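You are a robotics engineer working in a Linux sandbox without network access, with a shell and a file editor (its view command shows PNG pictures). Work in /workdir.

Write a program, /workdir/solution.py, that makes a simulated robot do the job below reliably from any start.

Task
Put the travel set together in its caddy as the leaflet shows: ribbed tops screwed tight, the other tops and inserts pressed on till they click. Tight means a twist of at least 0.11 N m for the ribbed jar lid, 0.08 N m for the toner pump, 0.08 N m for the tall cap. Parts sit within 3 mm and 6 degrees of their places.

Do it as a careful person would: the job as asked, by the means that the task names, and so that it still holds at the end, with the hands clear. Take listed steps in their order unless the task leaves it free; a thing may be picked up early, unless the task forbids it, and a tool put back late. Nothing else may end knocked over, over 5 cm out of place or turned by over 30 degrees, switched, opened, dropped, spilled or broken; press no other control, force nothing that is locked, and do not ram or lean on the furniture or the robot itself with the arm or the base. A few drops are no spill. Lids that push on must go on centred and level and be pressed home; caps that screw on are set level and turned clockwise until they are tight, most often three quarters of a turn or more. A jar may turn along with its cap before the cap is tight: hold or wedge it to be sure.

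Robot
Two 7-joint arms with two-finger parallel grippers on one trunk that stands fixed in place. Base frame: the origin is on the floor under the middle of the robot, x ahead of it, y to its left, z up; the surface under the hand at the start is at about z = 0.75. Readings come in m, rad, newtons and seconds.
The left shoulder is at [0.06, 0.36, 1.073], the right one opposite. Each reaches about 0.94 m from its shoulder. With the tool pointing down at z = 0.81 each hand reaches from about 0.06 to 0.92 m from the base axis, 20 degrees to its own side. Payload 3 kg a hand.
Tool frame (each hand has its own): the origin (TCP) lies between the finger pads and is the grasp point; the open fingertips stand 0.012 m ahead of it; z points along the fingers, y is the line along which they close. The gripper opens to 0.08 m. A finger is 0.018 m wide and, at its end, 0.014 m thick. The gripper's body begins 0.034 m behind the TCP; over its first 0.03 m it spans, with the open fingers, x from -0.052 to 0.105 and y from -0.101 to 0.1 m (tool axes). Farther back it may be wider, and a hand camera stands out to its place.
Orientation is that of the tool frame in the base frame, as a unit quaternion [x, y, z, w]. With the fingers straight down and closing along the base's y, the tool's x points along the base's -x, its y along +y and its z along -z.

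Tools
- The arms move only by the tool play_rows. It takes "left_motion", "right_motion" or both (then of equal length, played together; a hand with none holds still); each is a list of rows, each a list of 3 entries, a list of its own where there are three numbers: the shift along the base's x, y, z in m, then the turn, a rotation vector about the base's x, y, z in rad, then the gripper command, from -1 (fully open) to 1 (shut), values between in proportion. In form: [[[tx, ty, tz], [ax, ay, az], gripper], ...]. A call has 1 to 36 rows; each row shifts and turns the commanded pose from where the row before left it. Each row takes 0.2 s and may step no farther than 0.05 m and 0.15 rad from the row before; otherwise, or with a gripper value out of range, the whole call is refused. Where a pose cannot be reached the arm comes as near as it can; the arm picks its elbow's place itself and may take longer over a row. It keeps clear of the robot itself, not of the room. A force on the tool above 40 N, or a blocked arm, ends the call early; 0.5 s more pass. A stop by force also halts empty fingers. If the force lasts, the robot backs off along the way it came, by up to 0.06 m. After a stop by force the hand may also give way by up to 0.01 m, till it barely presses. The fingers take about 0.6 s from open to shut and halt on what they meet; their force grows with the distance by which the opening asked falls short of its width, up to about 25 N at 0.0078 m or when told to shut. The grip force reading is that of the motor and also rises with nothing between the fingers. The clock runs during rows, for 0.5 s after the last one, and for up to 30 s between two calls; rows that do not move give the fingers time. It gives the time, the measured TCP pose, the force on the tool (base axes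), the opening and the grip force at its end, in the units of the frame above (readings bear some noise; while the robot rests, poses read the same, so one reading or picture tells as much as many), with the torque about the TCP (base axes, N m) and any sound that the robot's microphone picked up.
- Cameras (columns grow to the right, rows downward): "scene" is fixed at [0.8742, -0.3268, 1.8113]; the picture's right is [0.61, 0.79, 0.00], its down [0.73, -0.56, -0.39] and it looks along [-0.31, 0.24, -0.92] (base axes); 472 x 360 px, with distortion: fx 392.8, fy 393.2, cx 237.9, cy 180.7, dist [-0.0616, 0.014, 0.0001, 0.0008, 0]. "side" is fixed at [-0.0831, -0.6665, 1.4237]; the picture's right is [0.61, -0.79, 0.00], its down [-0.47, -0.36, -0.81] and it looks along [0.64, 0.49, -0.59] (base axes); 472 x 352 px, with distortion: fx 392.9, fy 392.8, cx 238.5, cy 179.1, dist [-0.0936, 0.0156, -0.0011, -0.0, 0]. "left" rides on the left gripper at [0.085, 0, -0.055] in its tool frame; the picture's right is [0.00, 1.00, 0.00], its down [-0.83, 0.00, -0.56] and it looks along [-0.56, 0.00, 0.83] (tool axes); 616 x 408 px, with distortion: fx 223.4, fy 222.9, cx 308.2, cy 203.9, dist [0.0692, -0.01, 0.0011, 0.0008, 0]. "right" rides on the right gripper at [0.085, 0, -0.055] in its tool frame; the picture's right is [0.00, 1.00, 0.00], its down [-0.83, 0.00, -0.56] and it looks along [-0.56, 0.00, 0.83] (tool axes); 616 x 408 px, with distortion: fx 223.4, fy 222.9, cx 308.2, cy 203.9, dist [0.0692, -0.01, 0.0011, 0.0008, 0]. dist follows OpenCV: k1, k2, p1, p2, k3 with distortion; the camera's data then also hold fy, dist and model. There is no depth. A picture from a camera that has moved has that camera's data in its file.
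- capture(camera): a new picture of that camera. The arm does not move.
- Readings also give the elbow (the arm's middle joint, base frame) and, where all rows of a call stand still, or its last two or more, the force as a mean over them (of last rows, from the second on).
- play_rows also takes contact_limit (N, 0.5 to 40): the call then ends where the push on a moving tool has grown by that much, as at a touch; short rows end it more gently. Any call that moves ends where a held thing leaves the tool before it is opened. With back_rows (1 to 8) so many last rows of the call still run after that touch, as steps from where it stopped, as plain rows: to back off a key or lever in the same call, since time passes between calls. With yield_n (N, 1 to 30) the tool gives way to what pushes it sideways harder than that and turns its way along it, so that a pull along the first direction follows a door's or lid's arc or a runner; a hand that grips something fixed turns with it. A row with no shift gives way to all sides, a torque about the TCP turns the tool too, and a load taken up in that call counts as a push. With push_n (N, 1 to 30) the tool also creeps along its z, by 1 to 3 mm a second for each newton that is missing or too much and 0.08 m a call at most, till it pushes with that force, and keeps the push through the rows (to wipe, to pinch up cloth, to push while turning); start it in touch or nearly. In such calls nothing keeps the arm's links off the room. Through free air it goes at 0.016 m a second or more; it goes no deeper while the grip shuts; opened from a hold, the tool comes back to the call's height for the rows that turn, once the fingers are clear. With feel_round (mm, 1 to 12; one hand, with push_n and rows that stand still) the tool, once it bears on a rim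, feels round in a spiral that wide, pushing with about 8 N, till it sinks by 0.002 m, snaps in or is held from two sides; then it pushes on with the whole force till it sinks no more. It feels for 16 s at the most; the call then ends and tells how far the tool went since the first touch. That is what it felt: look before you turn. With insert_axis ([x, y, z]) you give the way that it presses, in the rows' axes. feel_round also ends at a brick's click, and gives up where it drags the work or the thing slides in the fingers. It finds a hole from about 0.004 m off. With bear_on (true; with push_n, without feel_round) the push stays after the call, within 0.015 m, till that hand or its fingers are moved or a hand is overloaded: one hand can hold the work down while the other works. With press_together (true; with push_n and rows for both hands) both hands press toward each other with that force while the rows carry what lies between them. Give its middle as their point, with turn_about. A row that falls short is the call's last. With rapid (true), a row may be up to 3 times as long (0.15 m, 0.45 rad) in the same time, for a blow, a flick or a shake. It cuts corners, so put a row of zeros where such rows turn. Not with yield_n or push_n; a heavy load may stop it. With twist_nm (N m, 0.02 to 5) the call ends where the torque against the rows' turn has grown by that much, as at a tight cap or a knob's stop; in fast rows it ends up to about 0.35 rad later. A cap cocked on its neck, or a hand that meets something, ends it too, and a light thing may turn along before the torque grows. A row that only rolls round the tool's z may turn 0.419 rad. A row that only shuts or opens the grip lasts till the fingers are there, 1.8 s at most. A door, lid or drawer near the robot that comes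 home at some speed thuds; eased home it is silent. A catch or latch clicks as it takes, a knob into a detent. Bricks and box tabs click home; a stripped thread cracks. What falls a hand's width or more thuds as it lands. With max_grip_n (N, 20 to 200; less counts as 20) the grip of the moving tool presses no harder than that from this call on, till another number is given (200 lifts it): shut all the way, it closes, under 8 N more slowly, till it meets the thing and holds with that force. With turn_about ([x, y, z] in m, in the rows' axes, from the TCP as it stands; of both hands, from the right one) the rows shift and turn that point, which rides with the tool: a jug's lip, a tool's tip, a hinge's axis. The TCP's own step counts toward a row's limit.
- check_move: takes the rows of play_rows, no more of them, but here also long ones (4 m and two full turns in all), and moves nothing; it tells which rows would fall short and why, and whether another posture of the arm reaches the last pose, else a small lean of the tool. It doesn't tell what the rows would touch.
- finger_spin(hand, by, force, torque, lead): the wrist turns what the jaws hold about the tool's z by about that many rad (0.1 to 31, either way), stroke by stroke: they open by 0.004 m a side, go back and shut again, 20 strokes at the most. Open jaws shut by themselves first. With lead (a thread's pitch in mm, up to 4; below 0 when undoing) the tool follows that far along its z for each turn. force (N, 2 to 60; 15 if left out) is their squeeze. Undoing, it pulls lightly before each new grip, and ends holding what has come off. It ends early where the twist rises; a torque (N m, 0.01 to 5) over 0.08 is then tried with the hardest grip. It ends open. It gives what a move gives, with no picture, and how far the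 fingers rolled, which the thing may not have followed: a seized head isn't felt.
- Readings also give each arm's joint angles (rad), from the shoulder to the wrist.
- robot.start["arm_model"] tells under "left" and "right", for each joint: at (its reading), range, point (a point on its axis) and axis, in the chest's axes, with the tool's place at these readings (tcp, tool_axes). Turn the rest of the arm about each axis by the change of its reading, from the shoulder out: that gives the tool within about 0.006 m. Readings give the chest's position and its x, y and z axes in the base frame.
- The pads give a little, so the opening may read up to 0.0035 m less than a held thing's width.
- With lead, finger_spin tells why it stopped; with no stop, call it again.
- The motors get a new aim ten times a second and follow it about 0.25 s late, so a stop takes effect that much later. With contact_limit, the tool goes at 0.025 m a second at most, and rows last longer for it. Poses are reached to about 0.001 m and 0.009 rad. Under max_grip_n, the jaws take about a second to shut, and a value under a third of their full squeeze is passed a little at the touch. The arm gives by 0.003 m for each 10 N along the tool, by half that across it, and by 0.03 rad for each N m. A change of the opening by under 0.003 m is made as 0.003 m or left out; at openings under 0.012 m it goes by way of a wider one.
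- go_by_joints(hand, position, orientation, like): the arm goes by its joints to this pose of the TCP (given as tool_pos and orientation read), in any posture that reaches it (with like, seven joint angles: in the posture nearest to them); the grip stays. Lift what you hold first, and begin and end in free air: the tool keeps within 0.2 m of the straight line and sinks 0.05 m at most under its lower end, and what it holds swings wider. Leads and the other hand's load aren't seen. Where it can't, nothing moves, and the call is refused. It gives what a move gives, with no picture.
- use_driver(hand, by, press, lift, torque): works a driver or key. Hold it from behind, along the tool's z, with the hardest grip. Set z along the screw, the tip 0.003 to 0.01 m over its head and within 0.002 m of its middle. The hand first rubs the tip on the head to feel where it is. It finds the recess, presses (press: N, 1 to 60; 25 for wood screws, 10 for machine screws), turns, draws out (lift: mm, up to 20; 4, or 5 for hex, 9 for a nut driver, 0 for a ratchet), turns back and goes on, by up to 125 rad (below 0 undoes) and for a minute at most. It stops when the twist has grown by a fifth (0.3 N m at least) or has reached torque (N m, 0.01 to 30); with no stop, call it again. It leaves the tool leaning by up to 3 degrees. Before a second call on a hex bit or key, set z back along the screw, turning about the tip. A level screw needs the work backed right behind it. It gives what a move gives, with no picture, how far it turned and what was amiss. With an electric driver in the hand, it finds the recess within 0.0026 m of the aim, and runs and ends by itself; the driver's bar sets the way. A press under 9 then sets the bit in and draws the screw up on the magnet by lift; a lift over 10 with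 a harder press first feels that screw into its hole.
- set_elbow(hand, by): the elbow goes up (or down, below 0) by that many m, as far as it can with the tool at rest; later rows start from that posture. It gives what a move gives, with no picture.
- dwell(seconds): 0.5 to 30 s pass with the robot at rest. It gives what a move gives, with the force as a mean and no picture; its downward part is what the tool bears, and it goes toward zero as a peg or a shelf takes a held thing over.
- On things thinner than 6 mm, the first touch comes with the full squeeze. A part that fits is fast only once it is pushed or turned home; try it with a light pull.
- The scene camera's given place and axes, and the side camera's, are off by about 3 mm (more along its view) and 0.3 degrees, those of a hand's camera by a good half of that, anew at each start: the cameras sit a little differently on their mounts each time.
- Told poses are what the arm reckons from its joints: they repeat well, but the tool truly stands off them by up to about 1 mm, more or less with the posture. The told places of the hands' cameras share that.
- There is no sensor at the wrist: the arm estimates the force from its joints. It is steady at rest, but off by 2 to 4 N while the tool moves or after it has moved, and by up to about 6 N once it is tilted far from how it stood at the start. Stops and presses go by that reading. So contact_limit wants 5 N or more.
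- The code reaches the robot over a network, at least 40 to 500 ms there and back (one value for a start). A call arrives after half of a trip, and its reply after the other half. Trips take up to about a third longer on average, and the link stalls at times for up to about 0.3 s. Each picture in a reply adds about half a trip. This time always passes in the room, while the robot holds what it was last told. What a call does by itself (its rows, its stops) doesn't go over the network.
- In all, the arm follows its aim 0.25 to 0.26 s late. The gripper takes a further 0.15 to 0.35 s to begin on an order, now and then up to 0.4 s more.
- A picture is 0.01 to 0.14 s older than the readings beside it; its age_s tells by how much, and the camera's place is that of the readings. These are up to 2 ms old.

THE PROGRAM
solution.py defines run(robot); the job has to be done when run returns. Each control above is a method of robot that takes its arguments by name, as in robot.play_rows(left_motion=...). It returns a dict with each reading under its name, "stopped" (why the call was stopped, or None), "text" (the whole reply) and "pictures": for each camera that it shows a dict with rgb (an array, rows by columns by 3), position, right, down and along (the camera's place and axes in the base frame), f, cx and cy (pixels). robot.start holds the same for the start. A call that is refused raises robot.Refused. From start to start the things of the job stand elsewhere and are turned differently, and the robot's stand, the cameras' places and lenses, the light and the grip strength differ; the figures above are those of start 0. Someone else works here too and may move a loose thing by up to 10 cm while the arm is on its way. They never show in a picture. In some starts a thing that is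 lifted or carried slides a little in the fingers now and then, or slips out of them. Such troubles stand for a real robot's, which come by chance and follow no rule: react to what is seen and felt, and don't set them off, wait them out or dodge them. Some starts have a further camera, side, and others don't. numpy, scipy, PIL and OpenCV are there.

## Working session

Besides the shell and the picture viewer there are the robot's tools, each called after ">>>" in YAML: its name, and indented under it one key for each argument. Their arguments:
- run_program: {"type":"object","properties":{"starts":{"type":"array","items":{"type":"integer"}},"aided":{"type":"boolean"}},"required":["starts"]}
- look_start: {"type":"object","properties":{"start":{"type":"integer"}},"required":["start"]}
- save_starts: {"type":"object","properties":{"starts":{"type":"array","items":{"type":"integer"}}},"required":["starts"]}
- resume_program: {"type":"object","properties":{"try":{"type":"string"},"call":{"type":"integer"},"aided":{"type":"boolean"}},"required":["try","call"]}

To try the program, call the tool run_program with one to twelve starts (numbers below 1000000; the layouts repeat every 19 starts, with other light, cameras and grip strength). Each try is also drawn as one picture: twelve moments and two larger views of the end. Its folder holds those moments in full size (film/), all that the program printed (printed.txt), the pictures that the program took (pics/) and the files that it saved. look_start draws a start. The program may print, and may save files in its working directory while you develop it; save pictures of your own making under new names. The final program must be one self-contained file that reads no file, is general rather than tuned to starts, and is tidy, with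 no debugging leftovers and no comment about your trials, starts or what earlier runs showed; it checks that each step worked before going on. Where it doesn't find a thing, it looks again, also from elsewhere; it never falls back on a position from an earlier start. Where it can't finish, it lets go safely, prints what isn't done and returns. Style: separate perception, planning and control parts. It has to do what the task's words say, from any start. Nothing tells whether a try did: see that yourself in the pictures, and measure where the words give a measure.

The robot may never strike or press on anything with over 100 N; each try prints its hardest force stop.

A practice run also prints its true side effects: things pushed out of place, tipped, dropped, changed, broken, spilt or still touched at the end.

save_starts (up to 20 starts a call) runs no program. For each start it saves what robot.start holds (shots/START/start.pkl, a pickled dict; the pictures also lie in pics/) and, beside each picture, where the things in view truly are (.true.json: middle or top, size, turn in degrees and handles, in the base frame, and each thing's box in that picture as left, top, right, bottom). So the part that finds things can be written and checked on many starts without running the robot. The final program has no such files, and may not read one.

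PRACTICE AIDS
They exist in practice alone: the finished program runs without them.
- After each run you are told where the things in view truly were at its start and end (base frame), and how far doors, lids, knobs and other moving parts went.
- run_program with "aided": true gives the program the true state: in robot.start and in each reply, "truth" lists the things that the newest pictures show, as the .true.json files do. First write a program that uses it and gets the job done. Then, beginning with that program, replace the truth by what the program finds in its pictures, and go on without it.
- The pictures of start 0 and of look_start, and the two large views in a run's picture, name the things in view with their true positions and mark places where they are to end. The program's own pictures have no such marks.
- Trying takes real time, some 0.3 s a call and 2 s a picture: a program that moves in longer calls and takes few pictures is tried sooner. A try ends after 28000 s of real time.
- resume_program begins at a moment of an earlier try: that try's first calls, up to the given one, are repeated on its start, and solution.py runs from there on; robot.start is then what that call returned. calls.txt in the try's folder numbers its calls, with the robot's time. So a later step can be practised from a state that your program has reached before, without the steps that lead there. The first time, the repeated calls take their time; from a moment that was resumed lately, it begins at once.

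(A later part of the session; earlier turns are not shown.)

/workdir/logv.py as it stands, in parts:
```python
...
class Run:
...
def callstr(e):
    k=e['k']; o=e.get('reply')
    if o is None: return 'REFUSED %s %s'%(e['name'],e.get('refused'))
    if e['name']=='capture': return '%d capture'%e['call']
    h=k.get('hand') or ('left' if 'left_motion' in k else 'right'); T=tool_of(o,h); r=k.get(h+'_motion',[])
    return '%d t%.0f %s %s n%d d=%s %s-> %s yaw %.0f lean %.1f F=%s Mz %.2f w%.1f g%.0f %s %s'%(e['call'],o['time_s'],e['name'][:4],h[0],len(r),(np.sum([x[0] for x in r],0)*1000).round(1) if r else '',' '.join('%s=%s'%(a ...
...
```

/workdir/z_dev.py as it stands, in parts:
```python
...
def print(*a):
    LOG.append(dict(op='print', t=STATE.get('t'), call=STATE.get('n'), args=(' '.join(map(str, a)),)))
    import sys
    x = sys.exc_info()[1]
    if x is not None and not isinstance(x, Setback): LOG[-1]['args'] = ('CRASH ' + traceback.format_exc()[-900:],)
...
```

```bash
cd /workdir && cat ed.py dd.sh summ.py t_slide.py t_ring.py; sed -n 1,60p logv.py; cat mock_all.sh
```

```text
import glob
def sub(prefix, old, new, count=1):
    f=glob.glob(f'/workdir/src/{prefix}*.py')[0]; s=open(f).read()
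    assert s.count(old)>=1, (prefix, old[:60], 'not found')
    assert count!=1 or s.count(old)==1, (prefix, old[:60], s.count(old))
    open(f,'w').write(s.replace(old,new))
def between(prefix, first, nxt, new):
    """replaces from the text first up to (not including) the text nxt"""
    f=glob.glob(f'/workdir/src/{prefix}*.py')[0]; s=open(f).read()
    i=s.index(first); j=s.index(nxt,i+len(first)) if nxt else len(s)
    open(f,'w').write(s[:i]+new+s[j:])
# digest without repeats
python summ.py $1 | python -c "
import sys,re,collections
for l in sys.stdin:
    seen=collections.Counter(); out=[]
    for p in l.strip().replace('Setback: ','').split(' | '):
        k=re.sub(r'[-\d. ]+','',p); seen[k]+=1
        if seen[k]<=2: out.append(p)
    print(' | '.join(out)[:${2:-2500}])
"
from logv import *
def true_turn(R,e):
    n=e['args'][1]; b=STEPS[n].onto; later=[c['reply'] for c in R.log if c['op']=='call' and c.get('call',0)>e['call1'] and 'reply' in c and c['name']=='capture' and tru(c['reply'],n) and tru(c['reply'],b)]
    if not later or not tru(e,n) or not tru(e,b): return '?'
    d=(tru(e,n)['yaw']-tru(e,b)['yaw'])-(tru(later[-1],n)['yaw']-tru(later[-1],b)['yaw']); full=360*STEPS[n].turns
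    return '%.0f z%.0f'%(full+(d-full+180)%360-180,1000*tru(later[-1],n)['centre'][2])
def summary(r):
    R=Run(r); out=[]
    for e in R.log:
        op,a,res=e['op'],e.get('args'),e.get('result')
        if op=='call':
            o=e.get('reply')
            if o is None: out.append('REFUSED '+e['name'])
            elif o.get('heard') not in (None,'','snap') : out.append('%d heard %s'%(e['call'],o['heard']))
            elif o.get('stopped') and not any(k in e['k'] for k in ('contact_limit','twist_nm')): out.append('%d STOP %s'%(e['call'],o['stopped'][:70]))
        elif op=='print' and 'complete' not in a[0]: out.append('%s %s'%(e['call'],a[0] if 'CRASH' in a[0] else a[0][:90]))
        elif op=='feel_in' and (e['call1']-e['call']>2 or (res is not None and abs(res)>0.0018)): out.append('%d feel %s short %s x%d'%(e['call'],name,res and round(res*1000,1),e['call1']-e['call']))
        elif op=='next_move':
            if res: name=res[1]
            if res is None or res[6]!='seat' or res[1]!=a[0]: out.append('%d plan %s: %s'%(e['call'],a[0],res and '%s %s w%.0f'%(res[1] if res[1]!=a[0] else '',res[6],res[5]*1000)))
        elif op=='grip_seen' and differ(res,a[1]): out.append(line(e))
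        elif op=='click_on' and (not res or e['call1']-e['call']>6): out.append('%d click %s %s x%d'%(e['call'],a[1],res,e['call1']-e['call']))
        elif op=='screw_on':
            t=-sum(x[1][2] for c in R.log if c['op']=='call' and e['call']<c.get('call',0)<=e['call1'] and 'push_n' in c['k'] for k,v in c['k'].items() if 'motion' in k for x in v)/DEG
            out.append('screw %s %s %.0f/%s'%(a[1].split()[1],bool(res),t,true_turn(R,e)))
        elif op=='follow_socket' and not res: out.append('%d unseen socket %s'%(e['call'],a[0]))
        elif op in('search','put_aside'): out.append('%d %s %s'%(e['call'],op,a))
        elif op=='leave' and e['call1']-e['call']>4: out.append('%d CLING %s'%(e['call'],a[1]))
        elif op=='find_parts':
            l=line(e).split('find_parts')[1].strip()
            if l: out.append('%d found %s'%(e['call'],l))
        elif op in('confirm','measure_seated'):
            T,t=e['after'].get(a[0]),tru(e,a[0])
            if T is None or (t and np.abs(apply(T,SHAPES[a[0]].middle)-t['centre']).max()>0.0022): out.append(line(e))
    g=max(max(e['reply'].get(h+'_grasp_force',0) for h in HANDS) for e in R.log if 'reply' in e)
    print('==',r,'grip %.0f:'%g,' | '.join(out))
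if __name__=='__main__':
    for a in sys.argv[1:]:
        for r in ([a] if '_' in a else ['%s_%s'%(a,d.split('start')[-1]) for d in sorted(glob.glob('runs/%03d_start*'%int(a)))]): summary(r)
"""true pose of the held part in the tool frame against the believed one, at each grip_seen"""
from logv import *
rows=[]
for d in sorted(glob.glob('runs/0[23]*_start*/log.pkl')):
    n=int(d.split('/')[1][:3])
    if n<int(sys.argv[1]): continue
    r='%d_%s'%(n,d.split('/')[1].split('start')[1]); R=Run(r)
    for e in R.ops('grip_seen'):
        name,held,v=e['args']; t=tru(e,name); v=v[-1] if isinstance(v,list) else v
        if not t or e.get('result') is None: continue
        tool=v[4]; c=apply(inverse(tool),t['centre']); b0=apply(held,SHAPES[name].middle); b1=apply(e['result'],SHAPES[name].middle)
        tl=[tilt_of(tool@H)/DEG for H in (held,e['result'])]
        if max(np.linalg.norm(c-b0),np.linalg.norm(c-b1))>0.0025 or (name!='roller ball' and abs(tl[1]-t['tilt'])>4):
            print(r,e['call'],name,'before',((c-b0)*1000).round(1),'after',((c-b1)*1000).round(1),'tilt %.0f>%.0f true %d'%(*tl,t['tilt']),'w%.1f/%.1f'%(v[3]*1000,STEPS[name].width*1000))
from logv import *
def ringed(shape,T,view,others):
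    ways=np.array([level(a*DEG) for a in range(0,360,15)]); radii=shape.radius+np.arange(-5,3.1,0.25)*MM
    P=apply(T,ways[:,None]*radii[:,None]+shape.height*UP); seen=in_sight(view,P[:,20],others)
    if seen.mean()<0.5: return np.nan
    b=sample(view.tones,view.project(P[seen]))[...,2]; k=7
    return float(np.median(np.minimum(b[:,k:-k]-b[:,:-2*k],b[:,k:-k]-b[:,2*k:]).max(1)))
res={}
for d in sorted(glob.glob('runs/0[23]*_start*/log.pkl')):
    n=int(d.split('/')[1][:3])
    if n<29: continue
    r='%d_%s'%(n,d.split('/')[1].split('start')[1]); R=Run(r); c=0
    for e in R.ops('confirm'):
        name,vs=e['args']
        if 'cover' not in name or name not in e['after'] or lies(e['after'][name]): continue
        c+=1
        if c>8: break
        S=R.scene(e); T=e['after'][name]; t=tru(e,name); inv=bool(t and t['tilt']>120)
        res.setdefault((name,inv),[]).append([round(ringed(SHAPES[name],T,R.view(v),S.things((name,))),2) for v in vs])
for k,v in res.items(): print(k,v)
from lib import *
use('a_','b1','b2','b3','b4','b5','c1','c2','c3','c4','c5','c6','d1','d2')
def rundir(r):
    if '_' in str(r):
        a,b=str(r).split('_'); return f'/workdir/runs/{int(a):03d}_start{b}'
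    return glob.glob(f'/workdir/runs/{int(r):03d}_start*')[0]
class Run:
    def __init__(s,r):
        s.dir=rundir(r); s.D=pickle.load(open(s.dir+'/log.pkl','rb')); s.log=s.D['log']
        fs=sorted((f for f in glob.glob(s.dir+'/pics/*.png') if int(f.split('/')[-1].split('_')[0])>0),key=lambda f:int(f.split('/')[-1].split('_')[0])); cs=[e['call'] for e in s.log if e['op']=='call' and e['name']=='capture']
        s.files=dict(zip(cs,fs[-len(cs):]))
    def view(s,v):
        _,i,h,op,tool,mount,gain,load=v; f=s.files[i]
        w=View(loadpic(f),h,op,mount,load and (SHAPES[load[0]],load[1])); w.tool=tool; w.gain=gain; w.index=i; return w
    def scene(s,e):
        S=Scene(); S.poses=dict(e['before']); S.placed=list(e['placed']); S.table=s.D['table']; S.bare=s.D['bare']; return S
    def ops(s,*names): return [e for e in s.log if e['op'] in names]
def tru(e,n):
    for t in e.get('truth') or []:
        if TRUE_NAME.get(t['name'],t['name'])==n: return t
def err(e,n,T):
    t=tru(e,n)
    if T is None: return 'none'
    c=apply(T,SHAPES[n].middle)
    return ('e=%s tilt %.0f/%d'%(((c-t['centre'])*1000).round(1),tilt_of(T)/DEG,t['tilt'])) if t else 'p=%s tilt %.0f'%((c*1000).round(),tilt_of(T)/DEG)
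def tool_of(o,h): return pose(Rotation.from_quat(o[h+'_orientation']).as_matrix(),o[h+'_tool_pos'])
def callstr(e):
    k=e['k']; o=e.get('reply')
    if o is None: return 'REFUSED %s %s'%(e['name'],e.get('refused'))
    if e['name']=='capture': return '%d capture'%e['call']
    h=k.get('hand') or ('left' if 'left_motion' in k else 'right'); T=tool_of(o,h); r=k.get(h+'_motion',[])
    return '%d t%.0f %s %s n%d d=%s %s-> %s yaw %.0f lean %.1f F=%s Mz %.2f w%.1f g%.0f %s %s'%(e['call'],o['time_s'],e['name'][:4],h[0],len(r),(np.sum([x[0] for x in r],0)*1000).round(1) if r else '',' '.join('%s=%s'%(a[:5],b) for a,b in k.items() if a in('contact_limit','push_n','twist_nm')),(T[:3,3]*1000).round(1),heading(-T[:3,0])/DEG,lean_of(T)/DEG,np.round(o[h+'_wrist_force']).astype(int),o[h+'_torque'][2],o[h+'_width']*1000,o[h+'_grasp_force'],(o['stopped'] or '')[:40],o.get('heard',''))
def line(e):
    op,a=e['op'],e.get('args'); r=e.get('result'); x=' ERR '+e['error'][:90] if 'error' in e else ''
    if op=='call': return '      '+callstr(e)
    head='%s t%.0f %s'%(e['call'],e['t'] or 0,op)
    if op=='confirm': n=a[0]; return '%s %s %s: %s -> %s'%(head,n,r,err(e,n,e['before'].get(n)),err(e,n,e['after'].get(n)))
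    if op=='next_move': return '%s %s -> %s cpu %.0f'%(head,a[0],r and '%s %s lean %.0f w%.0f %s'%(r[1],r[2],lean_of(r[3])/DEG,r[5]*1000,r[6]),e['cpu'])
    if op=='grip_seen': return '%s %s d=%s rot %.1f'%(head,a[0],((r-a[1])[:3,3]*1000).round(1),turn_between(r,a[1])/DEG)
    if op=='follow_socket':
        ch={n:((e['after'][n]-T)[:3,3]*1000).round(1) for n,T in e['before'].items() if n in('caddy','pump stand',carriers(a[0])[-1]) and n in e['after'] and differ(T,e['after'][n])}
        return '%s %s %s %s'%(head,a[0],r,' '.join('%s %s %s'%(n,d,err(e,n,e['after'][n])[:24] if tru(e,n) else '') for n,d in ch.items()))
    if op=='measure_seated': return '%s %s %s'%(head,a[0],err(e,a[0],e['after'].get(a[0])))
    if op=='print': return '%s %s'%(head,a[0])
    if op=='feel_in': return '%s short %s tol %.1f calls %d'%(head,r is not None and round(r*1000,1),a[3]*1000,e['call1']-e['call'])
    if op=='find_parts': return '%s %s'%(head,' | '.join('%s %s'%(n,err(e,n,e['after'].get(n))) for n in a[0] if len(a[0])<5 or n not in e['after'] or (tru(e,n) and np.abs(apply(e['after'][n],SHAPES[n].middle)-tru(e,n)['centre']).max()>0.003)))
    if op=='check_neighbours':
        gone=set(e['before'])-set(e['after']); return '%s %s'%(head,gone) if gone else None
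    if op in('pick','find_socket','place','leave') and not x: return None
    return '%s %s %s%s (%.0fs)'%(head,[b for b in a if isinstance(b,str)],r if isinstance(r,(bool,np.bool_)) else '',x,(e['t1'] or 0)-(e['t'] or 0))
if __name__=='__main__':
    R=Run(sys.argv[1]); lo,hi=(map(int,sys.argv[2:4]) if len(sys.argv)>3 else (0,1e9)); calls=len(sys.argv)>4
    for e in R.log:
        if lo<=(e.get('call') or lo)<=hi and (e['op']!='call' or calls or ('refused' in e and len(sys.argv)<4)):
            l=line(e)
            if l: print(l)
export OMP_NUM_THREADS=1 OPENBLAS_NUM_THREADS=1
(python t_mock.py 0 2 3 4 5 7 9 10 11 12 > tmp/o1 2>&1 &  python t_mock.py 13 14 15 16 17 18 20 25 27 > tmp/o2 2>&1; wait); cat tmp/o1 tmp/o2 | cut -c1-520
```

```bash
cd /workdir && cat t_mock.py; cat pic.py; ls runs; df -h . | tail -1
```

```text
"""Control flow and routes against a kinematic mock of the robot; perception is replaced by the stored survey."""
from lib import *
use('a_','b1','b2','b3','b4','b5','c1','c2','c3','c4','c5','c6','d1','d2','e1','e2')
import types
class Refused(Exception): pass
def raised_seed(K,T,q):
    for _ in range(3):
        points,axes,R,p=K.forward(q); e=np.r_[T[:3,3]-p[0],0.3*rotvec_of(T[:3,:3]@R[0].T)]; J=np.concatenate([np.cross(axes,p[:,None]-points),0.3*axes],2)[0].T; q=q+np.linalg.pinv(J)@e
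    return q
class Fake:
    Refused=Refused
    def __init__(s,start):
        s.start=start; s.K={h:Kinematics(start['arm_model'][h],pose(np.array(start['chest axes']).T,start['chest position'])) for h in HANDS}
        s.q={h:np.array(start[h+'_joint angles']) for h in HANDS}; s.w={h:0.08 for h in HANDS}; s.held={h:0 for h in HANDS}; s.t=0; s.pics=0; s.jumps=0; s.turned=0; s.bad=[]
        s.start={**start,**s.reply()}
    def reply(s,**k):
        o=dict(stopped=None,time_s=s.t)
        for h in HANDS:
            T=s.K[h].tools(s.q[h])[0]; o.update({h+'_tool_pos':T[:3,3],h+'_orientation':Rotation.from_matrix(T[:3,:3]).as_quat(),h+'_joint angles':s.q[h],h+'_wrist_force':[0,0,0],h+'_width':s.w[h],h+'_torque':[0,0,0],h+'_grasp_force':25})
        return {**o,**k}
    def play_rows(s,**k):
        h='left' if 'left_motion' in k else 'right'; rows=k[h+'_motion']; assert 1<=len(rows)<=36; T=s.K[h].tools(s.q[h])[0]; extra={}; s.t+=0.8
        for d,w,g in rows:
            assert np.linalg.norm(d)<=0.05 and np.linalg.norm(w)<=0.15 and -1<=g<=1,(d,w,g)
            T=pose(turn(w)@T[:3,:3],T[:3,3]+d); (q,),(ok,)=s.K[h].solve(T,s.q[h],False,8); s.q[h]=q=raised_seed(s.K[h],T,q) if ok else q; s.t+=max(0.2,np.linalg.norm(d)/0.025*('contact_limit' in k))
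            if not ok: s.bad.append('unreach %s %s %s %s'%(h,T[:3,3].round(2),q.round(2),[x for x in k if 'motion' not in x]))
            if g<1 and 0.04*(1-g)>s.held[h]: s.held[h]=0
            s.w[h]=max(0.04*(1-g),s.held[h])
            if 'push_n' in k:
                s.turned-=w[2]
                if s.turned>2*np.pi*STEPS[s.job.arms[h].load].turns: extra[h+'_torque']=[0,0,0.5]
                else: T=raised(T,w[2]*0.003/2/np.pi); s.q[h]=raised_seed(s.K[h],T,q)
        if k.get('contact_limit',0)>10: extra['heard']='snap'; s.turned=0
        if k.get('contact_limit',0)==TOUCH: s.turned=0
        return s.reply(**extra)
    def go_by_joints(s,hand,position,orientation,like):
        (q,),(ok,)=s.K[hand].solve(pose(Rotation.from_quat(orientation).as_matrix(),position),np.array(like),False,20)
        if not ok: raise Refused()
        s.t+=0.8+2*np.abs(q-s.q[hand]).max(); s.q[hand]=q; s.jumps+=1; return s.reply()
def sim(s,D=None,quiet=False):
    D=D or {n:v[0] for n,v in pickle.load(open(f'tmp/det{s}.pkl','rb')).items()}; R=Fake(pickle.load(open(f'shots/{s%19}/start.pkl','rb'))); J=R.job=Assembler(R); S=J.scene; out=[]; t0=time.time()
    def look(a): R.pics+=1; R.t+=0.5; return types.SimpleNamespace(eye=apply(a.tool,CAMERA_MOUNT[:3,3]))
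    hold=Arm.hold
    def held(a,name,grip): R.held[a.hand]=grip.width; return hold(a,name,grip)
    for a in J.arms.values(): a.look=types.MethodType(look,a); a.calibrate=lambda v:None; a.hold=types.MethodType(held,a)
    def fixtures(v): S.poses.update({n:D[n] for n in FIXTURES}); S.table,S.bare=pickle.load(open(f'tmp/bare{s}.pkl','rb')); return True
    def parts(names,views,c,r):
        if len(views)<6: out.append('%d views'%len(views))
        for n in names: S.put(n,D[n])
    O=J.observer; O.find_fixtures=fixtures; O.find_parts=parts; O.confirm=O.follow_socket=lambda *a:True; O.check_neighbours=lambda *a:None; O.orient=lambda n,v:S.oriented.add(n); O.grip_seen=lambda n,held,v:held; O.measure_seated=lambda n,v:S.put(n,S.seat(n))
    pick,deliver=J.pick,J.deliver; now={}
    J.shove=lambda p:(out.append('SHOVE '+p.name),S.put(p.name,shifted(S.poses[p.name],p.shift)))
    def pick_(p):
        now.update(p=p,a=tilt_of(S.poses[p.name]),start=S.poses[p.name][:3,3],room=J.planner.room(p.tool[None],hull(p.grip.width+FINGER_PLAY,standoff(p.name)),(p.name,))[0],t=R.t); return pick(p)
    def deliver_(arm,goals):
        deliver(arm,goals); p=now['p']
        if goals.kind!='seat': out.append('%s:%s %.0f>%.0f%s w%.0f %.0fcm'%(p.name,p.hand[0],now['a']/DEG,tilt_of(S.poses[p.name])/DEG,goals.kind[0],p.grip.width*1000,100*np.linalg.norm(S.poses[p.name][:3,3]-now['start'])))
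        if now['room']<2*MM: out.append('tight %s %.1f'%(p.name,now['room']*1000))
        if R.t-now['t']>90: out.append('slow %s %.0f'%(p.name,R.t-now['t']))
    J.pick,J.deliver=pick_,deliver_; globals()['print']=lambda *a,**k: out.append(' '.join(map(str,a)).upper())
    try: J.work(); J.finish()
    except Setback as x: out.append('STOP %s'%x)
    finally: del globals()['print']
    left=[n for n in STEPS if n not in S.placed]
    print(s,'cpu %.0f t %.0f pics %d jumps %d'%(time.time()-t0,R.t,R.pics,R.jumps),'LEFT %s'%left if left else '',R.bad[:1] or '',' | '.join(out),flush=True)
if __name__=='__main__':
    for s in (list(map(int,sys.argv[1:])) or STARTS): sim(s)
"""python pic.py RUN call call ... [k=scale] : sheet of the pictures taken at those calls"""
from logv import *
R=Run(sys.argv[1]); cs=[int(a) for a in sys.argv[2:] if a.isdigit()]; opt=dict(a.split('=') for a in sys.argv[2:] if '=' in a)
ims=[]
for c in cs:
    im=cv2.imread(R.files[c])
    if 'box' in opt: x0,y0,x1,y1=map(int,opt['box'].split(',')); im=im[y0:y1,x0:x1]
    im=cv2.resize(im,None,fx=float(opt.get('k',1)),fy=float(opt.get('k',1)),interpolation=cv2.INTER_CUBIC)
    im=(255*(im/255.)**float(opt.get('g',0.8))).astype(np.uint8); cv2.putText(im,str(c),(5,18),0,0.6,(0,255,255),2); ims.append(im)
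n=int(opt.get('n',2)); ims+=[0*ims[0]]*(-len(ims)%n)
cv2.imwrite('tmp/a.png',np.vstack([np.hstack(ims[i:i+n]) for i in range(0,len(ims),n)]))
002_start0
003_start0
004_start0
004_start13
004_start4
005_start0
006_start0
006_start1
006_start10
006_start11
006_start2
006_start3
006_start4
006_start5
006_start6
006_start7
006_start8
006_start9
007_start12
007_start13
007_start14
007_start15
007_start16
007_start17
007_start18
007_start20
007_start25
007_start27
008_start0
009_start0
010_start0
011_start0
012_start0
013_start0
014_start0
015_start0
016_start0
017_start0
018_start0
019_start0
020_start0
021_start0
022_start0
023_start0
024_start0
025_start0
026_start0
027_start0
028_start0
029_start0
029_start11
029_start13
029_start3
029_start4
029_start7
030_start13
031_start0
031_start11
031_start3
031_start7
032_start3
033_start13
033_start3
033_start39
033_start42
033_start43
033_start44
033_start46
033_start47
033_start50
033_start52
033_start53
033_start55
/dev/vda        252G  3.9G   78G   5% /
```

```bash
cd /workdir && python t_slide.py 29 2>&1 | tail -50; for r in 33_42 33_43 33_52 33_47 33_39; do bash dd.sh $r 1800; done
```

```text
33_46 2702 narrow cover before [-1.1  0.5  0.5] after [-1.1  0.5  0.5] tilt 0>0 true 177 w25.9/26.0
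33_46 2719 narrow cover before [ 0.9 -0.1 -0.7] after [ 0.9 -0.1 -0.7] tilt 0>0 true 180 w26.6/26.0
33_46 2740 narrow cover before [ 0.5  0.4 -0.8] after [ 0.5  0.4 -0.8] tilt 0>0 true 179 w26.2/26.0
33_46 2761 narrow cover before [ 0.8 -0.2 -0.3] after [ 0.8 -0.2 -0.3] tilt 0>0 true 179 w26.2/26.0
33_46 2780 narrow cover before [ 0.3 -0.1 -1. ] after [-1.5 -0.1  1.1] tilt 0>0 true 179 w26.2/26.0
33_46 2796 narrow cover before [-1.1  0.5  0.1] after [-1.1  0.5  0.1] tilt 0>0 true 180 w25.5/26.0
33_46 2817 narrow cover before [-1.2  0.2 -0.3] after [-1.2  0.2 -0.3] tilt 0>0 true 180 w25.5/26.0
33_46 2838 narrow cover before [-0.7  0.4 -0.7] after [-0.7  0.4 -0.7] tilt 0>0 true 180 w25.5/26.0
33_46 2857 narrow cover before [-0.6  0.6 -0.2] after [-0.6  0.6 -0.2] tilt 0>0 true 180 w25.5/26.0
33_46 2873 narrow cover before [-0.3 -0.5  0.1] after [-0.3 -0.5  0.1] tilt 0>0 true 180 w25.9/26.0
33_46 2894 narrow cover before [-0.9  0.2  0.2] after [-0.9  0.2  0.2] tilt 0>0 true 180 w25.9/26.0
33_46 2915 narrow cover before [-0.3 -0.1  0.7] after [-0.3 -0.1  0.7] tilt 0>0 true 180 w25.9/26.0
33_46 2934 narrow cover before [-1.1  0.   0.1] after [-1.1  0.   0.1] tilt 0>0 true 180 w25.9/26.0
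33_46 2951 narrow cover before [-0.7  0.1 -0. ] after [-0.7  0.1 -0. ] tilt 0>0 true 180 w25.9/26.0
33_46 2972 narrow cover before [-0.1  0.5 -0.8] after [-0.1  0.5 -0.8] tilt 0>0 true 180 w25.9/26.0
33_46 2993 narrow cover before [-0.4  0.6 -0.1] after [-0.4  0.6 -0.1] tilt 0>0 true 180 w25.5/26.0
33_46 3012 narrow cover before [-0.7  0.4 -0.6] after [-0.7  0.4 -0.6] tilt 0>0 true 180 w25.5/26.0
33_46 3030 narrow cover before [-0.4 -0.3  0.7] after [-0.4 -0.3  0.7] tilt 0>0 true 176 w26.2/26.0
33_46 3051 narrow cover before [-0.5 -0.7  0.5] after [-0.5 -0.7  0.5] tilt 0>0 true 178 w26.2/26.0
33_46 3072 narrow cover before [-0.3 -0.1  0.5] after [-0.3 -0.1  0.5] tilt 0>0 true 179 w26.2/26.0
33_46 3091 narrow cover before [-0.8 -0.5  0.4] after [-0.8 -0.5  0.4] tilt 0>0 true 179 w26.2/26.0
33_46 3108 narrow cover before [1.2 0.1 1.5] after [1.2 0.1 1.5] tilt 0>0 true 175 w26.2/26.0
33_46 3129 narrow cover before [ 0.4 -0.   2. ] after [ 0.4 -0.   2. ] tilt 0>0 true 177 w26.2/26.0
33_46 3150 narrow cover before [-0.1 -0.   2. ] after [-0.1 -0.   2. ] tilt 0>0 true 178 w26.2/26.0
33_46 3169 narrow cover before [-0.   0.   1.8] after [-0.   0.   1.8] tilt 0>0 true 178 w26.2/26.0
33_46 3185 narrow cover before [-1.   0.1 -0.2] after [-1.5  0.   1.8] tilt 0>0 true 180 w25.9/26.0
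33_46 3206 narrow cover before [-1.5  0.2  1.7] after [-1.5  0.2  1.7] tilt 0>0 true 180 w25.9/26.0
33_46 3227 narrow cover before [-2.2 -0.   2.2] after [-2.2 -0.   2.2] tilt 0>0 true 180 w25.9/26.0
33_46 3246 narrow cover before [-1.7  0.   1.7] after [-1.7  0.   1.7] tilt 0>0 true 180 w25.9/26.0
33_46 3262 narrow cover before [ 0.2  0.1 -0.2] after [ 0.2  0.1 -0.2] tilt 0>0 true 180 w25.5/26.0
33_46 3283 narrow cover before [0.4 0.  0.1] after [0.4 0.  0.1] tilt 0>0 true 180 w25.5/26.0
33_46 3304 narrow cover before [ 0.6  0.7 -0.1] after [ 0.6  0.7 -0.1] tilt 0>0 true 180 w25.5/26.0
33_46 3323 narrow cover before [ 0.7 -0.3 -0.2] after [-0.9 -0.3  1.7] tilt 0>0 true 180 w25.5/26.0
33_46 3339 narrow cover before [-1.9  0.5  2.1] after [-1.9  0.5  2.1] tilt 0>0 true 179 w26.2/26.0
33_46 3360 narrow cover before [-1.   0.3  1.7] after [-1.   0.3  1.7] tilt 0>0 true 179 w26.2/26.0
33_46 3381 narrow cover before [-2.   0.   1.9] after [-2.   0.   1.9] tilt 0>0 true 179 w26.2/26.0
33_46 3400 narrow cover before [-1.4 -0.3  1.7] after [-1.4 -0.3  1.7] tilt 0>0 true 179 w26.2/26.0
33_46 3416 narrow cover before [-0.2 -0.   0. ] after [-0.2 -0.   0. ] tilt 0>0 true 180 w25.5/26.0
33_46 3437 narrow cover before [-0.4 -0.3 -0.2] after [-0.4 -0.3 -0.2] tilt 0>0 true 180 w25.5/26.0
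33_46 3458 narrow cover before [-0.9 -0.4 -0.2] after [-0.9 -0.4 -0.2] tilt 0>0 true 180 w25.5/26.0
33_46 3477 narrow cover before [-0.5  0.1 -0.1] after [-0.5  0.1 -0.1] tilt 0>0 true 180 w25.5/26.0
33_46 3493 narrow cover before [-0.8  0.3 -0.3] after [-0.8  0.3 -0.3] tilt 0>0 true 180 w26.2/26.0
33_46 3514 narrow cover before [-0.1 -0.3 -0.1] after [-0.1 -0.3 -0.1] tilt 0>0 true 180 w26.2/26.0
33_46 3535 narrow cover before [-0.3 -0.4  0.4] after [-0.3 -0.4  0.4] tilt 0>0 true 180 w26.2/26.0
33_46 3554 narrow cover before [-0.6 -0.2  0.3] after [-0.6 -0.2  0.3] tilt 0>0 true 180 w26.2/26.0
33_46 3570 narrow cover before [-0.4 -0.   0.5] after [-0.4 -0.   0.5] tilt 0>0 true 180 w25.9/26.0
33_46 3591 narrow cover before [-0.8 -0.1  0.1] after [-0.8 -0.1  0.1] tilt 0>0 true 180 w25.9/26.0
33_46 3612 narrow cover before [-1.4 -0.2  0.5] after [-1.4 -0.2  0.5] tilt 0>0 true 180 w25.9/26.0
33_46 3631 narrow cover before [-0.4  0.1  0.1] after [-0.4  0.1  0.1] tilt 0>0 true 180 w25.9/26.0
33_47 228 roller bottle before [-1.9  0.6  2.4] after [-1.9  0.6  2.4] tilt 90>90 true 89 w33.9/34.4
== 33_42 grip 40: 29 plan brush handle:  floor w23 | 43 plan brush handle:  floor w23 | 155 the wide cover is not quite where it seemed to be. | screw lid True 475/450 z800 | 263 t520 grip_seen roller bottle d=[ 4.5 -0.1  7.3] rot 5.5 | 264 feel roller bottle short 27.3 x13 | 282 t547 grip_seen roller bottle d=[-6.6 -0.2 10.1] rot 8.9 | 287 feel roller bottle short 3.0 x1 | 292 plan toner bottle:  floor w35 | 366 plan toner pump:  floor w3 | 380 plan toner pump:  stand w27 | screw pump True 595/539 z815 | 512 t995 grip_seen tall cap d=[-2.1  0.   0.5] rot 0.0 | screw cap True 775/627 z831
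== 33_43 grip 44: 29 found toner pump e=[-1.2 -6.1  0.8] tilt 90/90 | 51 the roller bottle has been moved. | 51 search ('roller bottle',) | 57 found roller bottle e=[ 0.3 -0.1  0.3] tilt 0/0 | 123 feel cream refill short -2.0 x1 | 148 plan balm cap:  floor w20 | screw lid True 465/451 z800 | 299 t576 grip_seen sifter d=[-0.3  0.  -2.2] rot 0.0 | 324 plan toner pump:  floor w3 | 339 plan toner pump:  stand w27 | REFUSED go_by_joints | screw pump True 635/540 z815 | 493 feel tall cap short 0.8 x3 | screw cap True 565/450 z831
== 33_52 grip 33: 162 t297 confirm jar lid False: e=[-20.3 -89.5   0.3] tilt 0/0 -> none | 162 the jar lid has been moved. | 162 search ('jar lid',) | 171 found jar lid e=[-0.8 -0.7 -0.1] tilt 0/0 | screw lid True 465/450 z800 | 226 plan talc shaker: roller ball floor w20 | 312 plan ball holder:  floor w26 | 338 t602 grip_seen ball holder d=[-1.4  0.   1.6] rot 0.0 | 345 plan toner pump:  stand w27 | screw pump True 635/539 z815 | screw cap True 580/451 z831 | 537 click narrow cover True x7
== 33_47 grip 28: 166 t313 grip_seen jar lid d=[-0.5 -0.   2.4] rot 0.0 | screw lid True 465/450 z800 | 218 plan roller bottle:  floor w34 | 233 plan roller bottle:  floor w34 | 286 plan sifter:  floor w32 | 340 plan toner pump:  floor w27 | 355 plan toner pump:  stand w27 | screw pump True 565/539 z815 | 469 feel pump button short -0.0 x3 | screw cap True 565/449 z831
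== 33_39 grip 31: 113 feel cream refill short -2.2 x1 | screw lid True 465/450 z800 | 291 plan toner pump:  floor w3 | 295 the toner pump is not quite where it seemed to be. | 295 plan toner pump:  floor w3 | 309 plan toner pump:  stand w27 | 322 t625 grip_seen toner pump d=[-2.2 -0.   6.7] rot 3.7 | screw pump True 625/541 z815 | 444 heard thud | 444 the tall cap slipped out of the fingers. | 444 search ('tall cap',) | 450 found tall cap e=[ 0.4 -1.5 -0.6] tilt 90/90 | 450 plan tall cap:  floor w34 | 454 t869 confirm tall cap True: e=[ 0.4 -1.5 -0.6] tilt 90/90 -> e=[ 0.5 -2.6 -0.6] tilt 90/90 | 454 plan tall cap:  floor w34 | 482 feel tall cap short 0.3 x3 | screw cap True 797/450 z831
```

```bash
cd /workdir && python t_slide.py 29 2>&1 | grep -v "narrow cover" | cut -c1-140 | head -70; python logv.py 33_42 505 560 c | cut -c1-190 | tail -45
```

```text
29_4 54 brush handle before [-6.9  0.6  5.1] after [-5.9  0.6  4.3] tilt 6>3 true 23 w22.7/23.6
33_3 235 talc shaker before [ 0.8 -0.6 20.5] after [ 0.8 -0.6 20.5] tilt 0>0 true 1 w36.7/37.8
33_3 254 talc shaker before [ 0.4  0.6 20.4] after [ 0.4  0.6 20.4] tilt 0>0 true 1 w36.7/37.8
33_3 273 talc shaker before [ 0.3  0.  20.4] after [ 0.3  0.  20.4] tilt 0>0 true 1 w36.7/37.8
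33_3 290 talc shaker before [-15.4   2.   14.1] after [-3.7  2.  12.9] tilt 0>63 true 45 w37.0/37.8
33_3 292 talc shaker before [-9.7  0.9  6.6] after [-9.7  0.9  6.6] tilt 12>12 true 17 w36.5/37.8
33_3 377 talc shaker before [ 1.4 -0.   0.7] after [ 5.1  0.1 -4.2] tilt 12>11 true 12 w36.7/37.8
33_3 761 toner pump before [-0.8  0.6  2.4] after [-0.8  0.6  2.4] tilt 0>0 true 2 w25.3/27.2
33_3 1057 toner pump before [ 3.  -0.1  0.4] after [-1.7  0.1  5.9] tilt 0>13 true 1 w25.5/27.2
33_3 1059 toner pump before [-1.5  0.1  6.2] after [-1.5  0.1  6.2] tilt 90>90 true 77 w25.5/27.2
33_3 1083 toner pump before [ 1.9 -0.3  2.9] after [-0.6 -0.3 -0.3] tilt 0>2 true 0 w25.7/27.2
33_39 322 toner pump before [ 1.2 -0.2  2.4] after [ 1.6 -0.2 -2. ] tilt 0>3 true 1 w25.9/27.2
33_42 263 roller bottle before [-0.2 -0.1 19.2] after [-1.6 -0.  11.7] tilt 0>5 true 0 w33.5/34.4
33_42 282 roller bottle before [-2.5 -0.4 11.2] after [-0.9 -0.3  1.3] tilt 0>9 true 9 w33.5/34.4
33_42 512 tall cap before [-0.7 -0.1  0.4] after [ 1.3 -0.1 -0.1] tilt 0>0 true 8 w34.1/34.4
33_44 270 talc shaker before [-0.5 -0.8  1.3] after [-0.5 -0.8  1.3] tilt 0>0 true 5 w37.1/37.8
33_44 515 pump button before [ 1.  -0.3  0.7] after [ 1.  -0.3  0.7] tilt 0>0 true 5 w17.0/17.6
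33_47 228 roller bottle before [-1.9  0.6  2.4] after [-1.9  0.6  2.4] tilt 90>90 true 89 w33.9/34.4
      522 t1023 play l n2 d=[0. 0. 0.] -> [662.6 -23.8 842.6] yaw 61 lean 0.0 F=[ 2 -1  2] Mz 0.06 w34.4 g39  
      523 t1030 play l n30 d=[-0.1  0.2  0. ] push_=7 twist=0.3-> [662.9 -23.8 840.4] yaw -174 lean 0.5 F=[-1  1  7] Mz -0.06 w34.4 g39  
      524 t1031 play l n1 d=[0.  0.  2.9] -> [662.5 -23.7 840.5] yaw -174 lean 0.5 F=[2 0 2] Mz -0.05 w34.4 g38  
      525 t1032 play l n2 d=[0. 0. 0.] -> [662.4 -23.5 839.3] yaw -174 lean 0.4 F=[1 0 0] Mz -0.06 w53.3 g0  
      526 t1034 play l n2 d=[0. 0. 0.] -> [662.4 -23.5 839.3] yaw -174 lean 0.4 F=[1 0 0] Mz -0.05 w43.4 g0  
      527 t1040 play l n30 d=[-0.1 -0.1  0. ] -> [662.8 -23.5 839.7] yaw 61 lean 0.1 F=[2 0 1] Mz -0.14 w43.4 g0  
      528 t1041 play l n1 d=[-0.2  0.1  1. ] conta=8-> [661.9 -23.8 840.4] yaw 61 lean 0.3 F=[3 0 1] Mz -0.11 w43.4 g0  
      529 t1044 play l n2 d=[0. 0. 0.] -> [662.  -23.8 840.5] yaw 61 lean 0.3 F=[3 0 1] Mz -0.12 w34.1 g40  
      530 t1046 play l n6 d=[-0.   0.1  0. ] push_=16-> [662.7 -24.2 839.6] yaw 32 lean 0.2 F=[-4  3 18] Mz -0.10 w34.1 g39  
      531 t1047 play l n6 d=[-0.   0.1  0. ] push_=16-> [663.2 -23.9 839.3] yaw 1 lean 0.2 F=[-3  2 17] Mz 0.01 w34.1 g38  
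      532 t1049 play l n6 d=[0.  0.1 0. ] push_=16-> [662.9 -23.7 839. ] yaw -29 lean 0.4 F=[-2  2 15] Mz 0.06 w34.1 g39  
      533 t1051 play l n6 d=[0.1 0.  0. ] push_=16-> [663.2 -24.2 838.8] yaw -59 lean 0.2 F=[-1  3 15] Mz -0.06 w34.1 g39  
      534 t1053 play l n6 d=[0.1 0.  0. ] push_=16-> [663.2 -24.6 838.5] yaw -89 lean 0.3 F=[-2  2 17] Mz 0.08 w34.1 g39  
      535 t1055 play l n6 d=[ 0.1 -0.   0. ] push_=16-> [663.1 -24.3 838.3] yaw -119 lean 0.3 F=[-3  3 16] Mz -0.02 w34.1 g38  
      536 t1057 play l n6 d=[ 0.  -0.1  0. ] push_=16-> [663.1 -24.  838. ] yaw -148 lean 0.3 F=[-1  2 16] Mz -0.12 w34.1 g38  
      537 t1059 play l n6 d=[ 0.  -0.1  0. ] push_=16-> [663.6 -24.2 837.7] yaw -179 lean 0.1 F=[-1  3 18] Mz 0.06 w34.1 g39  
      538 t1061 play l n6 d=[-0.  -0.1  0. ] push_=16-> [663.5 -24.8 837.8] yaw 152 lean 0.3 F=[ 1  1 14] Mz -0.07 w34.1 g39  
      539 t1062 play l n1 d=[0.  0.  6.4] -> [663.  -24.7 838. ] yaw 151 lean 0.5 F=[4 0 3] Mz -0.02 w34.1 g38  
      540 t1064 play l n2 d=[0. 0. 0.] -> [662.7 -24.8 837.9] yaw 151 lean 0.3 F=[ 1  0 -1] Mz 0.01 w66.0 g0  
      541 t1066 play l n2 d=[0. 0. 0.] -> [662.7 -24.7 837.9] yaw 151 lean 0.3 F=[ 1  0 -1] Mz 0.01 w43.1 g0  
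      542 t1073 play l n34 d=[-0.8  0.1  0. ] -> [661.3 -22.7 835. ] yaw 61 lean 0.0 F=[0 2 1] Mz 0.02 w43.1 g0  
      543 t1074 play l n1 d=[ 0.8 -0.4  5.1] conta=8-> [662.2 -23.  840.5] yaw 61 lean 0.1 F=[0 0 0] Mz -0.17 w43.1 g0  
      544 t1076 play l n2 d=[0. 0. 0.] -> [662.1 -23.5 840.5] yaw 61 lean 0.3 F=[1 3 1] Mz -0.13 w34.1 g39  
      545 t1078 play l n6 d=[ 0.1 -0.   0. ] push_=16-> [663.4 -24.1 839.8] yaw 31 lean 0.2 F=[-2  4 16] Mz 0.17 w34.1 g39  
      546 t1080 play l n6 d=[ 0. -0.  0.] push_=16-> [663.3 -24.5 839.8] yaw 1 lean 0.3 F=[-1  3 16] Mz -0.03 w34.1 g38  
      547 t1082 play l n6 d=[ 0.  -0.1  0. ] push_=16-> [663.1 -25.1 839.9] yaw -29 lean 0.5 F=[ 1  1 16] Mz 0.08 w34.1 g39  
      548 t1083 play l n1 d=[0.  0.  6.5] -> [662.6 -25.  840.2] yaw -29 lean 0.5 F=[2 0 7] Mz -0.06 w34.1 g38  
      549 t1085 play l n2 d=[0. 0. 0.] -> [662.5 -25.2 840.1] yaw -29 lean 0.6 F=[1 0 2] Mz -0.06 w66.0 g0  
      550 t1086 play l n2 d=[-0. -0. 45.] -> [661.8 -23.4 881.5] yaw -29 lean 0.2 F=[ 3  1 -1] Mz 0.09 w66.0 g0  
      551 t1088 play l n2 d=[0. 0. 0.] -> [661.9 -23.5 881.8] yaw -29 lean 0.2 F=[ 2  1 -1] Mz 0.07 w26.0 g0  
      552 capture
552 t1088 measure_seated tall cap e=[-1.   0.4  0.5] tilt 1/0
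552 t1088 follow_socket tall cap True caddy [ 0.9 -1.  -0. ] e=[-0.2  0.2 -0.8] tilt  roller bottle [ 0.2 -1.2 -0. ] e=[-0.6  0.4  0.3] tilt 
552 t1088 next_move narrow cover -> narrow cover left lean 0 w26 seat cpu 0
      553 t1092 play l n15 d=[-113.4  374.5  -46.1] -> [549.2 349.9 836.6] yaw -44 lean 0.2 F=[ 1 -1  2] Mz 0.10 w26.0 g0  
      554 capture
      555 t1094 play l n4 d=[-43.4  42.  -15. ] -> [505.  392.2 821.7] yaw -44 lean 0.2 F=[1 0 0] Mz -0.10 w44.0 g0  
      556 capture
556 t1094 confirm narrow cover True: e=[-0.6 -0.3  0.8] tilt 0/0 -> e=[-0.4  0.2  1.6] tilt 1/0
556 t1094 orient ['narrow cover']  (0s)
      557 t1098 play l n4 d=[  0.5   0.5 -44.2] conta=8-> [505.3 392.9 776.9] yaw -44 lean 1.2 F=[ 2 -1  2] Mz 0.14 w44.0 g0  
      558 t1099 play l n2 d=[0. 0. 0.] -> [505.4 392.9 777. ] yaw -44 lean 1.2 F=[ 2 -1  2] Mz 0.15 w26.4 g39  
      559 t1100 play l n2 d=[ 0.  0. 20.] -> [505.9 392.7 796.8] yaw -44 lean 1.2 F=[ 0 -1 -2] Mz -0.23 w26.4 g39  
559 t1100 insert ['left', 'seat']  (13s)
      560 t1105 play l n17 d=[ 199.9 -395.6  121.2] -> [705.8  -3.1 917.8] yaw -50 lean 0.3 F=[ 1  2 -1] Mz -0.04 w26.4 g39  
```

```bash
cd /workdir && bash dd.sh 33_13 1500; python - <<'E'
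from logv import *
R=Run('33_13')
n=0
for e in R.log:
    if e['op']=='call' and 'reply' in e and any('out of reach' in k for k in e['reply']):
        n+=1
        if n<8: print(callstr(e)); print('    ',{k:v for k,v in e['reply'].items() if 'reach' in k})
print(n)
E
```

```text
== 33_13 grip 40: 27 plan brush handle: talc shaker floor w38 | 41 plan brush handle:  shove w51 | 50 search ('brush handle',) | 59 found brush handle e=[ 0.5  0.8 -0.1] tilt 90/90 | 59 plan brush handle:  floor w54 | 73 plan brush handle:  floor w23 | 115 STOP stopped in row 5 (right hand): the held thing left the tool; the comma | 115 the lip balm slipped out of the fingers. | 115 search ('lip balm',) | 122 found lip balm e=[ 0.4 -0.3 -0.7] tilt 0/0 | 148 STOP stopped in row 13 (right hand): the held thing left the tool; the comm | 148 the square jar slipped out of the fingers. | 148 search ('square jar',) | 155 found square jar e=[ 0.8 -0.1 -0. ] tilt 10/10 | 155 plan square jar:  floor w47 | 190 plan brush head:  floor w31 | 215 t426 grip_seen brush head d=[ 0.  -0.1  2.3] rot 0.0 | 239 plan wide cover:  floor w32 | screw lid True 465/450 z800 | 404 click sifter True x7 | 430 plan toner pump:  floor w27 | 444 plan toner pump:  stand w27 | 450 STOP stopped in row 6 (right hand): the arm was blocked; the commanded pose | 451 the right hand did not get through. | 451 plan toner pump:  stand w27 | 456 STOP stopped in row 6 (right hand): the arm was blocked; the commanded pose | 457 the right hand did not get through. | 462 STOP stopped in row 6 (right hand): the arm was blocked (hand on something  | screw pump True 852/541 z815 | 585 the left hand did not get through. | 587 the left hand did not get through. | REFUSED go_by_joints | REFUSED go_by_joints | 616 the right arm ca
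584 t1063 play l n16 d=[-190.  -127.9  -44.1] -> [ 207.  -263.   878.1] yaw -146 lean 0.2 F=[ 2  2 -2] Mz -0.11 w29.6 g0  
     {'left hand out of reach, approached as far as the arm can': 'row 13 (row 13: the arm would meet the other arm; short by 0.01 m and 0.07 rad)'}
586 t1066 play l n4 d=[ -7.5  -6.3 -71.9] -> [ 206.8 -262.6  906.1] yaw -145 lean 0.1 F=[ 0  1 -2] Mz -0.08 w29.6 g0  
     {'left hand out of reach, approached as far as the arm can': 'row 1 (row 1: the arm would meet the other arm; short by 0.009 m and 0.07 rad)'}
587 t1067 play l n1 d=[ 0.  0. 30.] -> [ 206.8 -262.6  906.1] yaw -145 lean 0.1 F=[ 0  1 -2] Mz -0.07 w29.6 g0  
     {'left hand out of reach, approached as far as the arm can': 'row 1 (row 1: the arm would meet the other arm; short by 0.03 m and 0.0 rad)'}
588 t1068 play l n4 d=[ -7.6  -6.4 -71.3] -> [ 206.8 -262.6  906.1] yaw -145 lean 0.1 F=[ 0  1 -2] Mz -0.07 w29.6 g0  
     {'left hand out of reach, approached as far as the arm can': 'row 1 (row 1: the arm would meet the other arm; short by 0.01 m and 0.087 rad)'}
589 t1069 play l n1 d=[ 0.  0. 30.] -> [ 206.9 -262.6  906.1] yaw -145 lean 0.1 F=[ 0  1 -2] Mz -0.08 w29.6 g0  
     {'left hand out of reach, approached as far as the arm can': 'row 1 (row 1: the arm would meet the other arm; short by 0.03 m and 0.0 rad)'}
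590 t1070 play l n4 d=[ -7.7  -6.4 -71.3] -> [ 206.8 -262.6  906.1] yaw -145 lean 0.1 F=[ 0  1 -2] Mz -0.09 w29.6 g0  
     {'left hand out of reach, approached as far as the arm can': 'row 1 (row 1: the arm would meet the other arm; short by 0.01 m and 0.087 rad)'}
591 t1071 play l n1 d=[ 0.  0. 30.] -> [ 206.8 -262.6  906.1] yaw -145 lean 0.1 F=[ 0  1 -2] Mz -0.06 w29.6 g0  
     {'left hand out of reach, approached as far as the arm can': 'row 1 (row 1: the arm would meet the other arm; short by 0.03 m and 0.0 rad)'}
309
```

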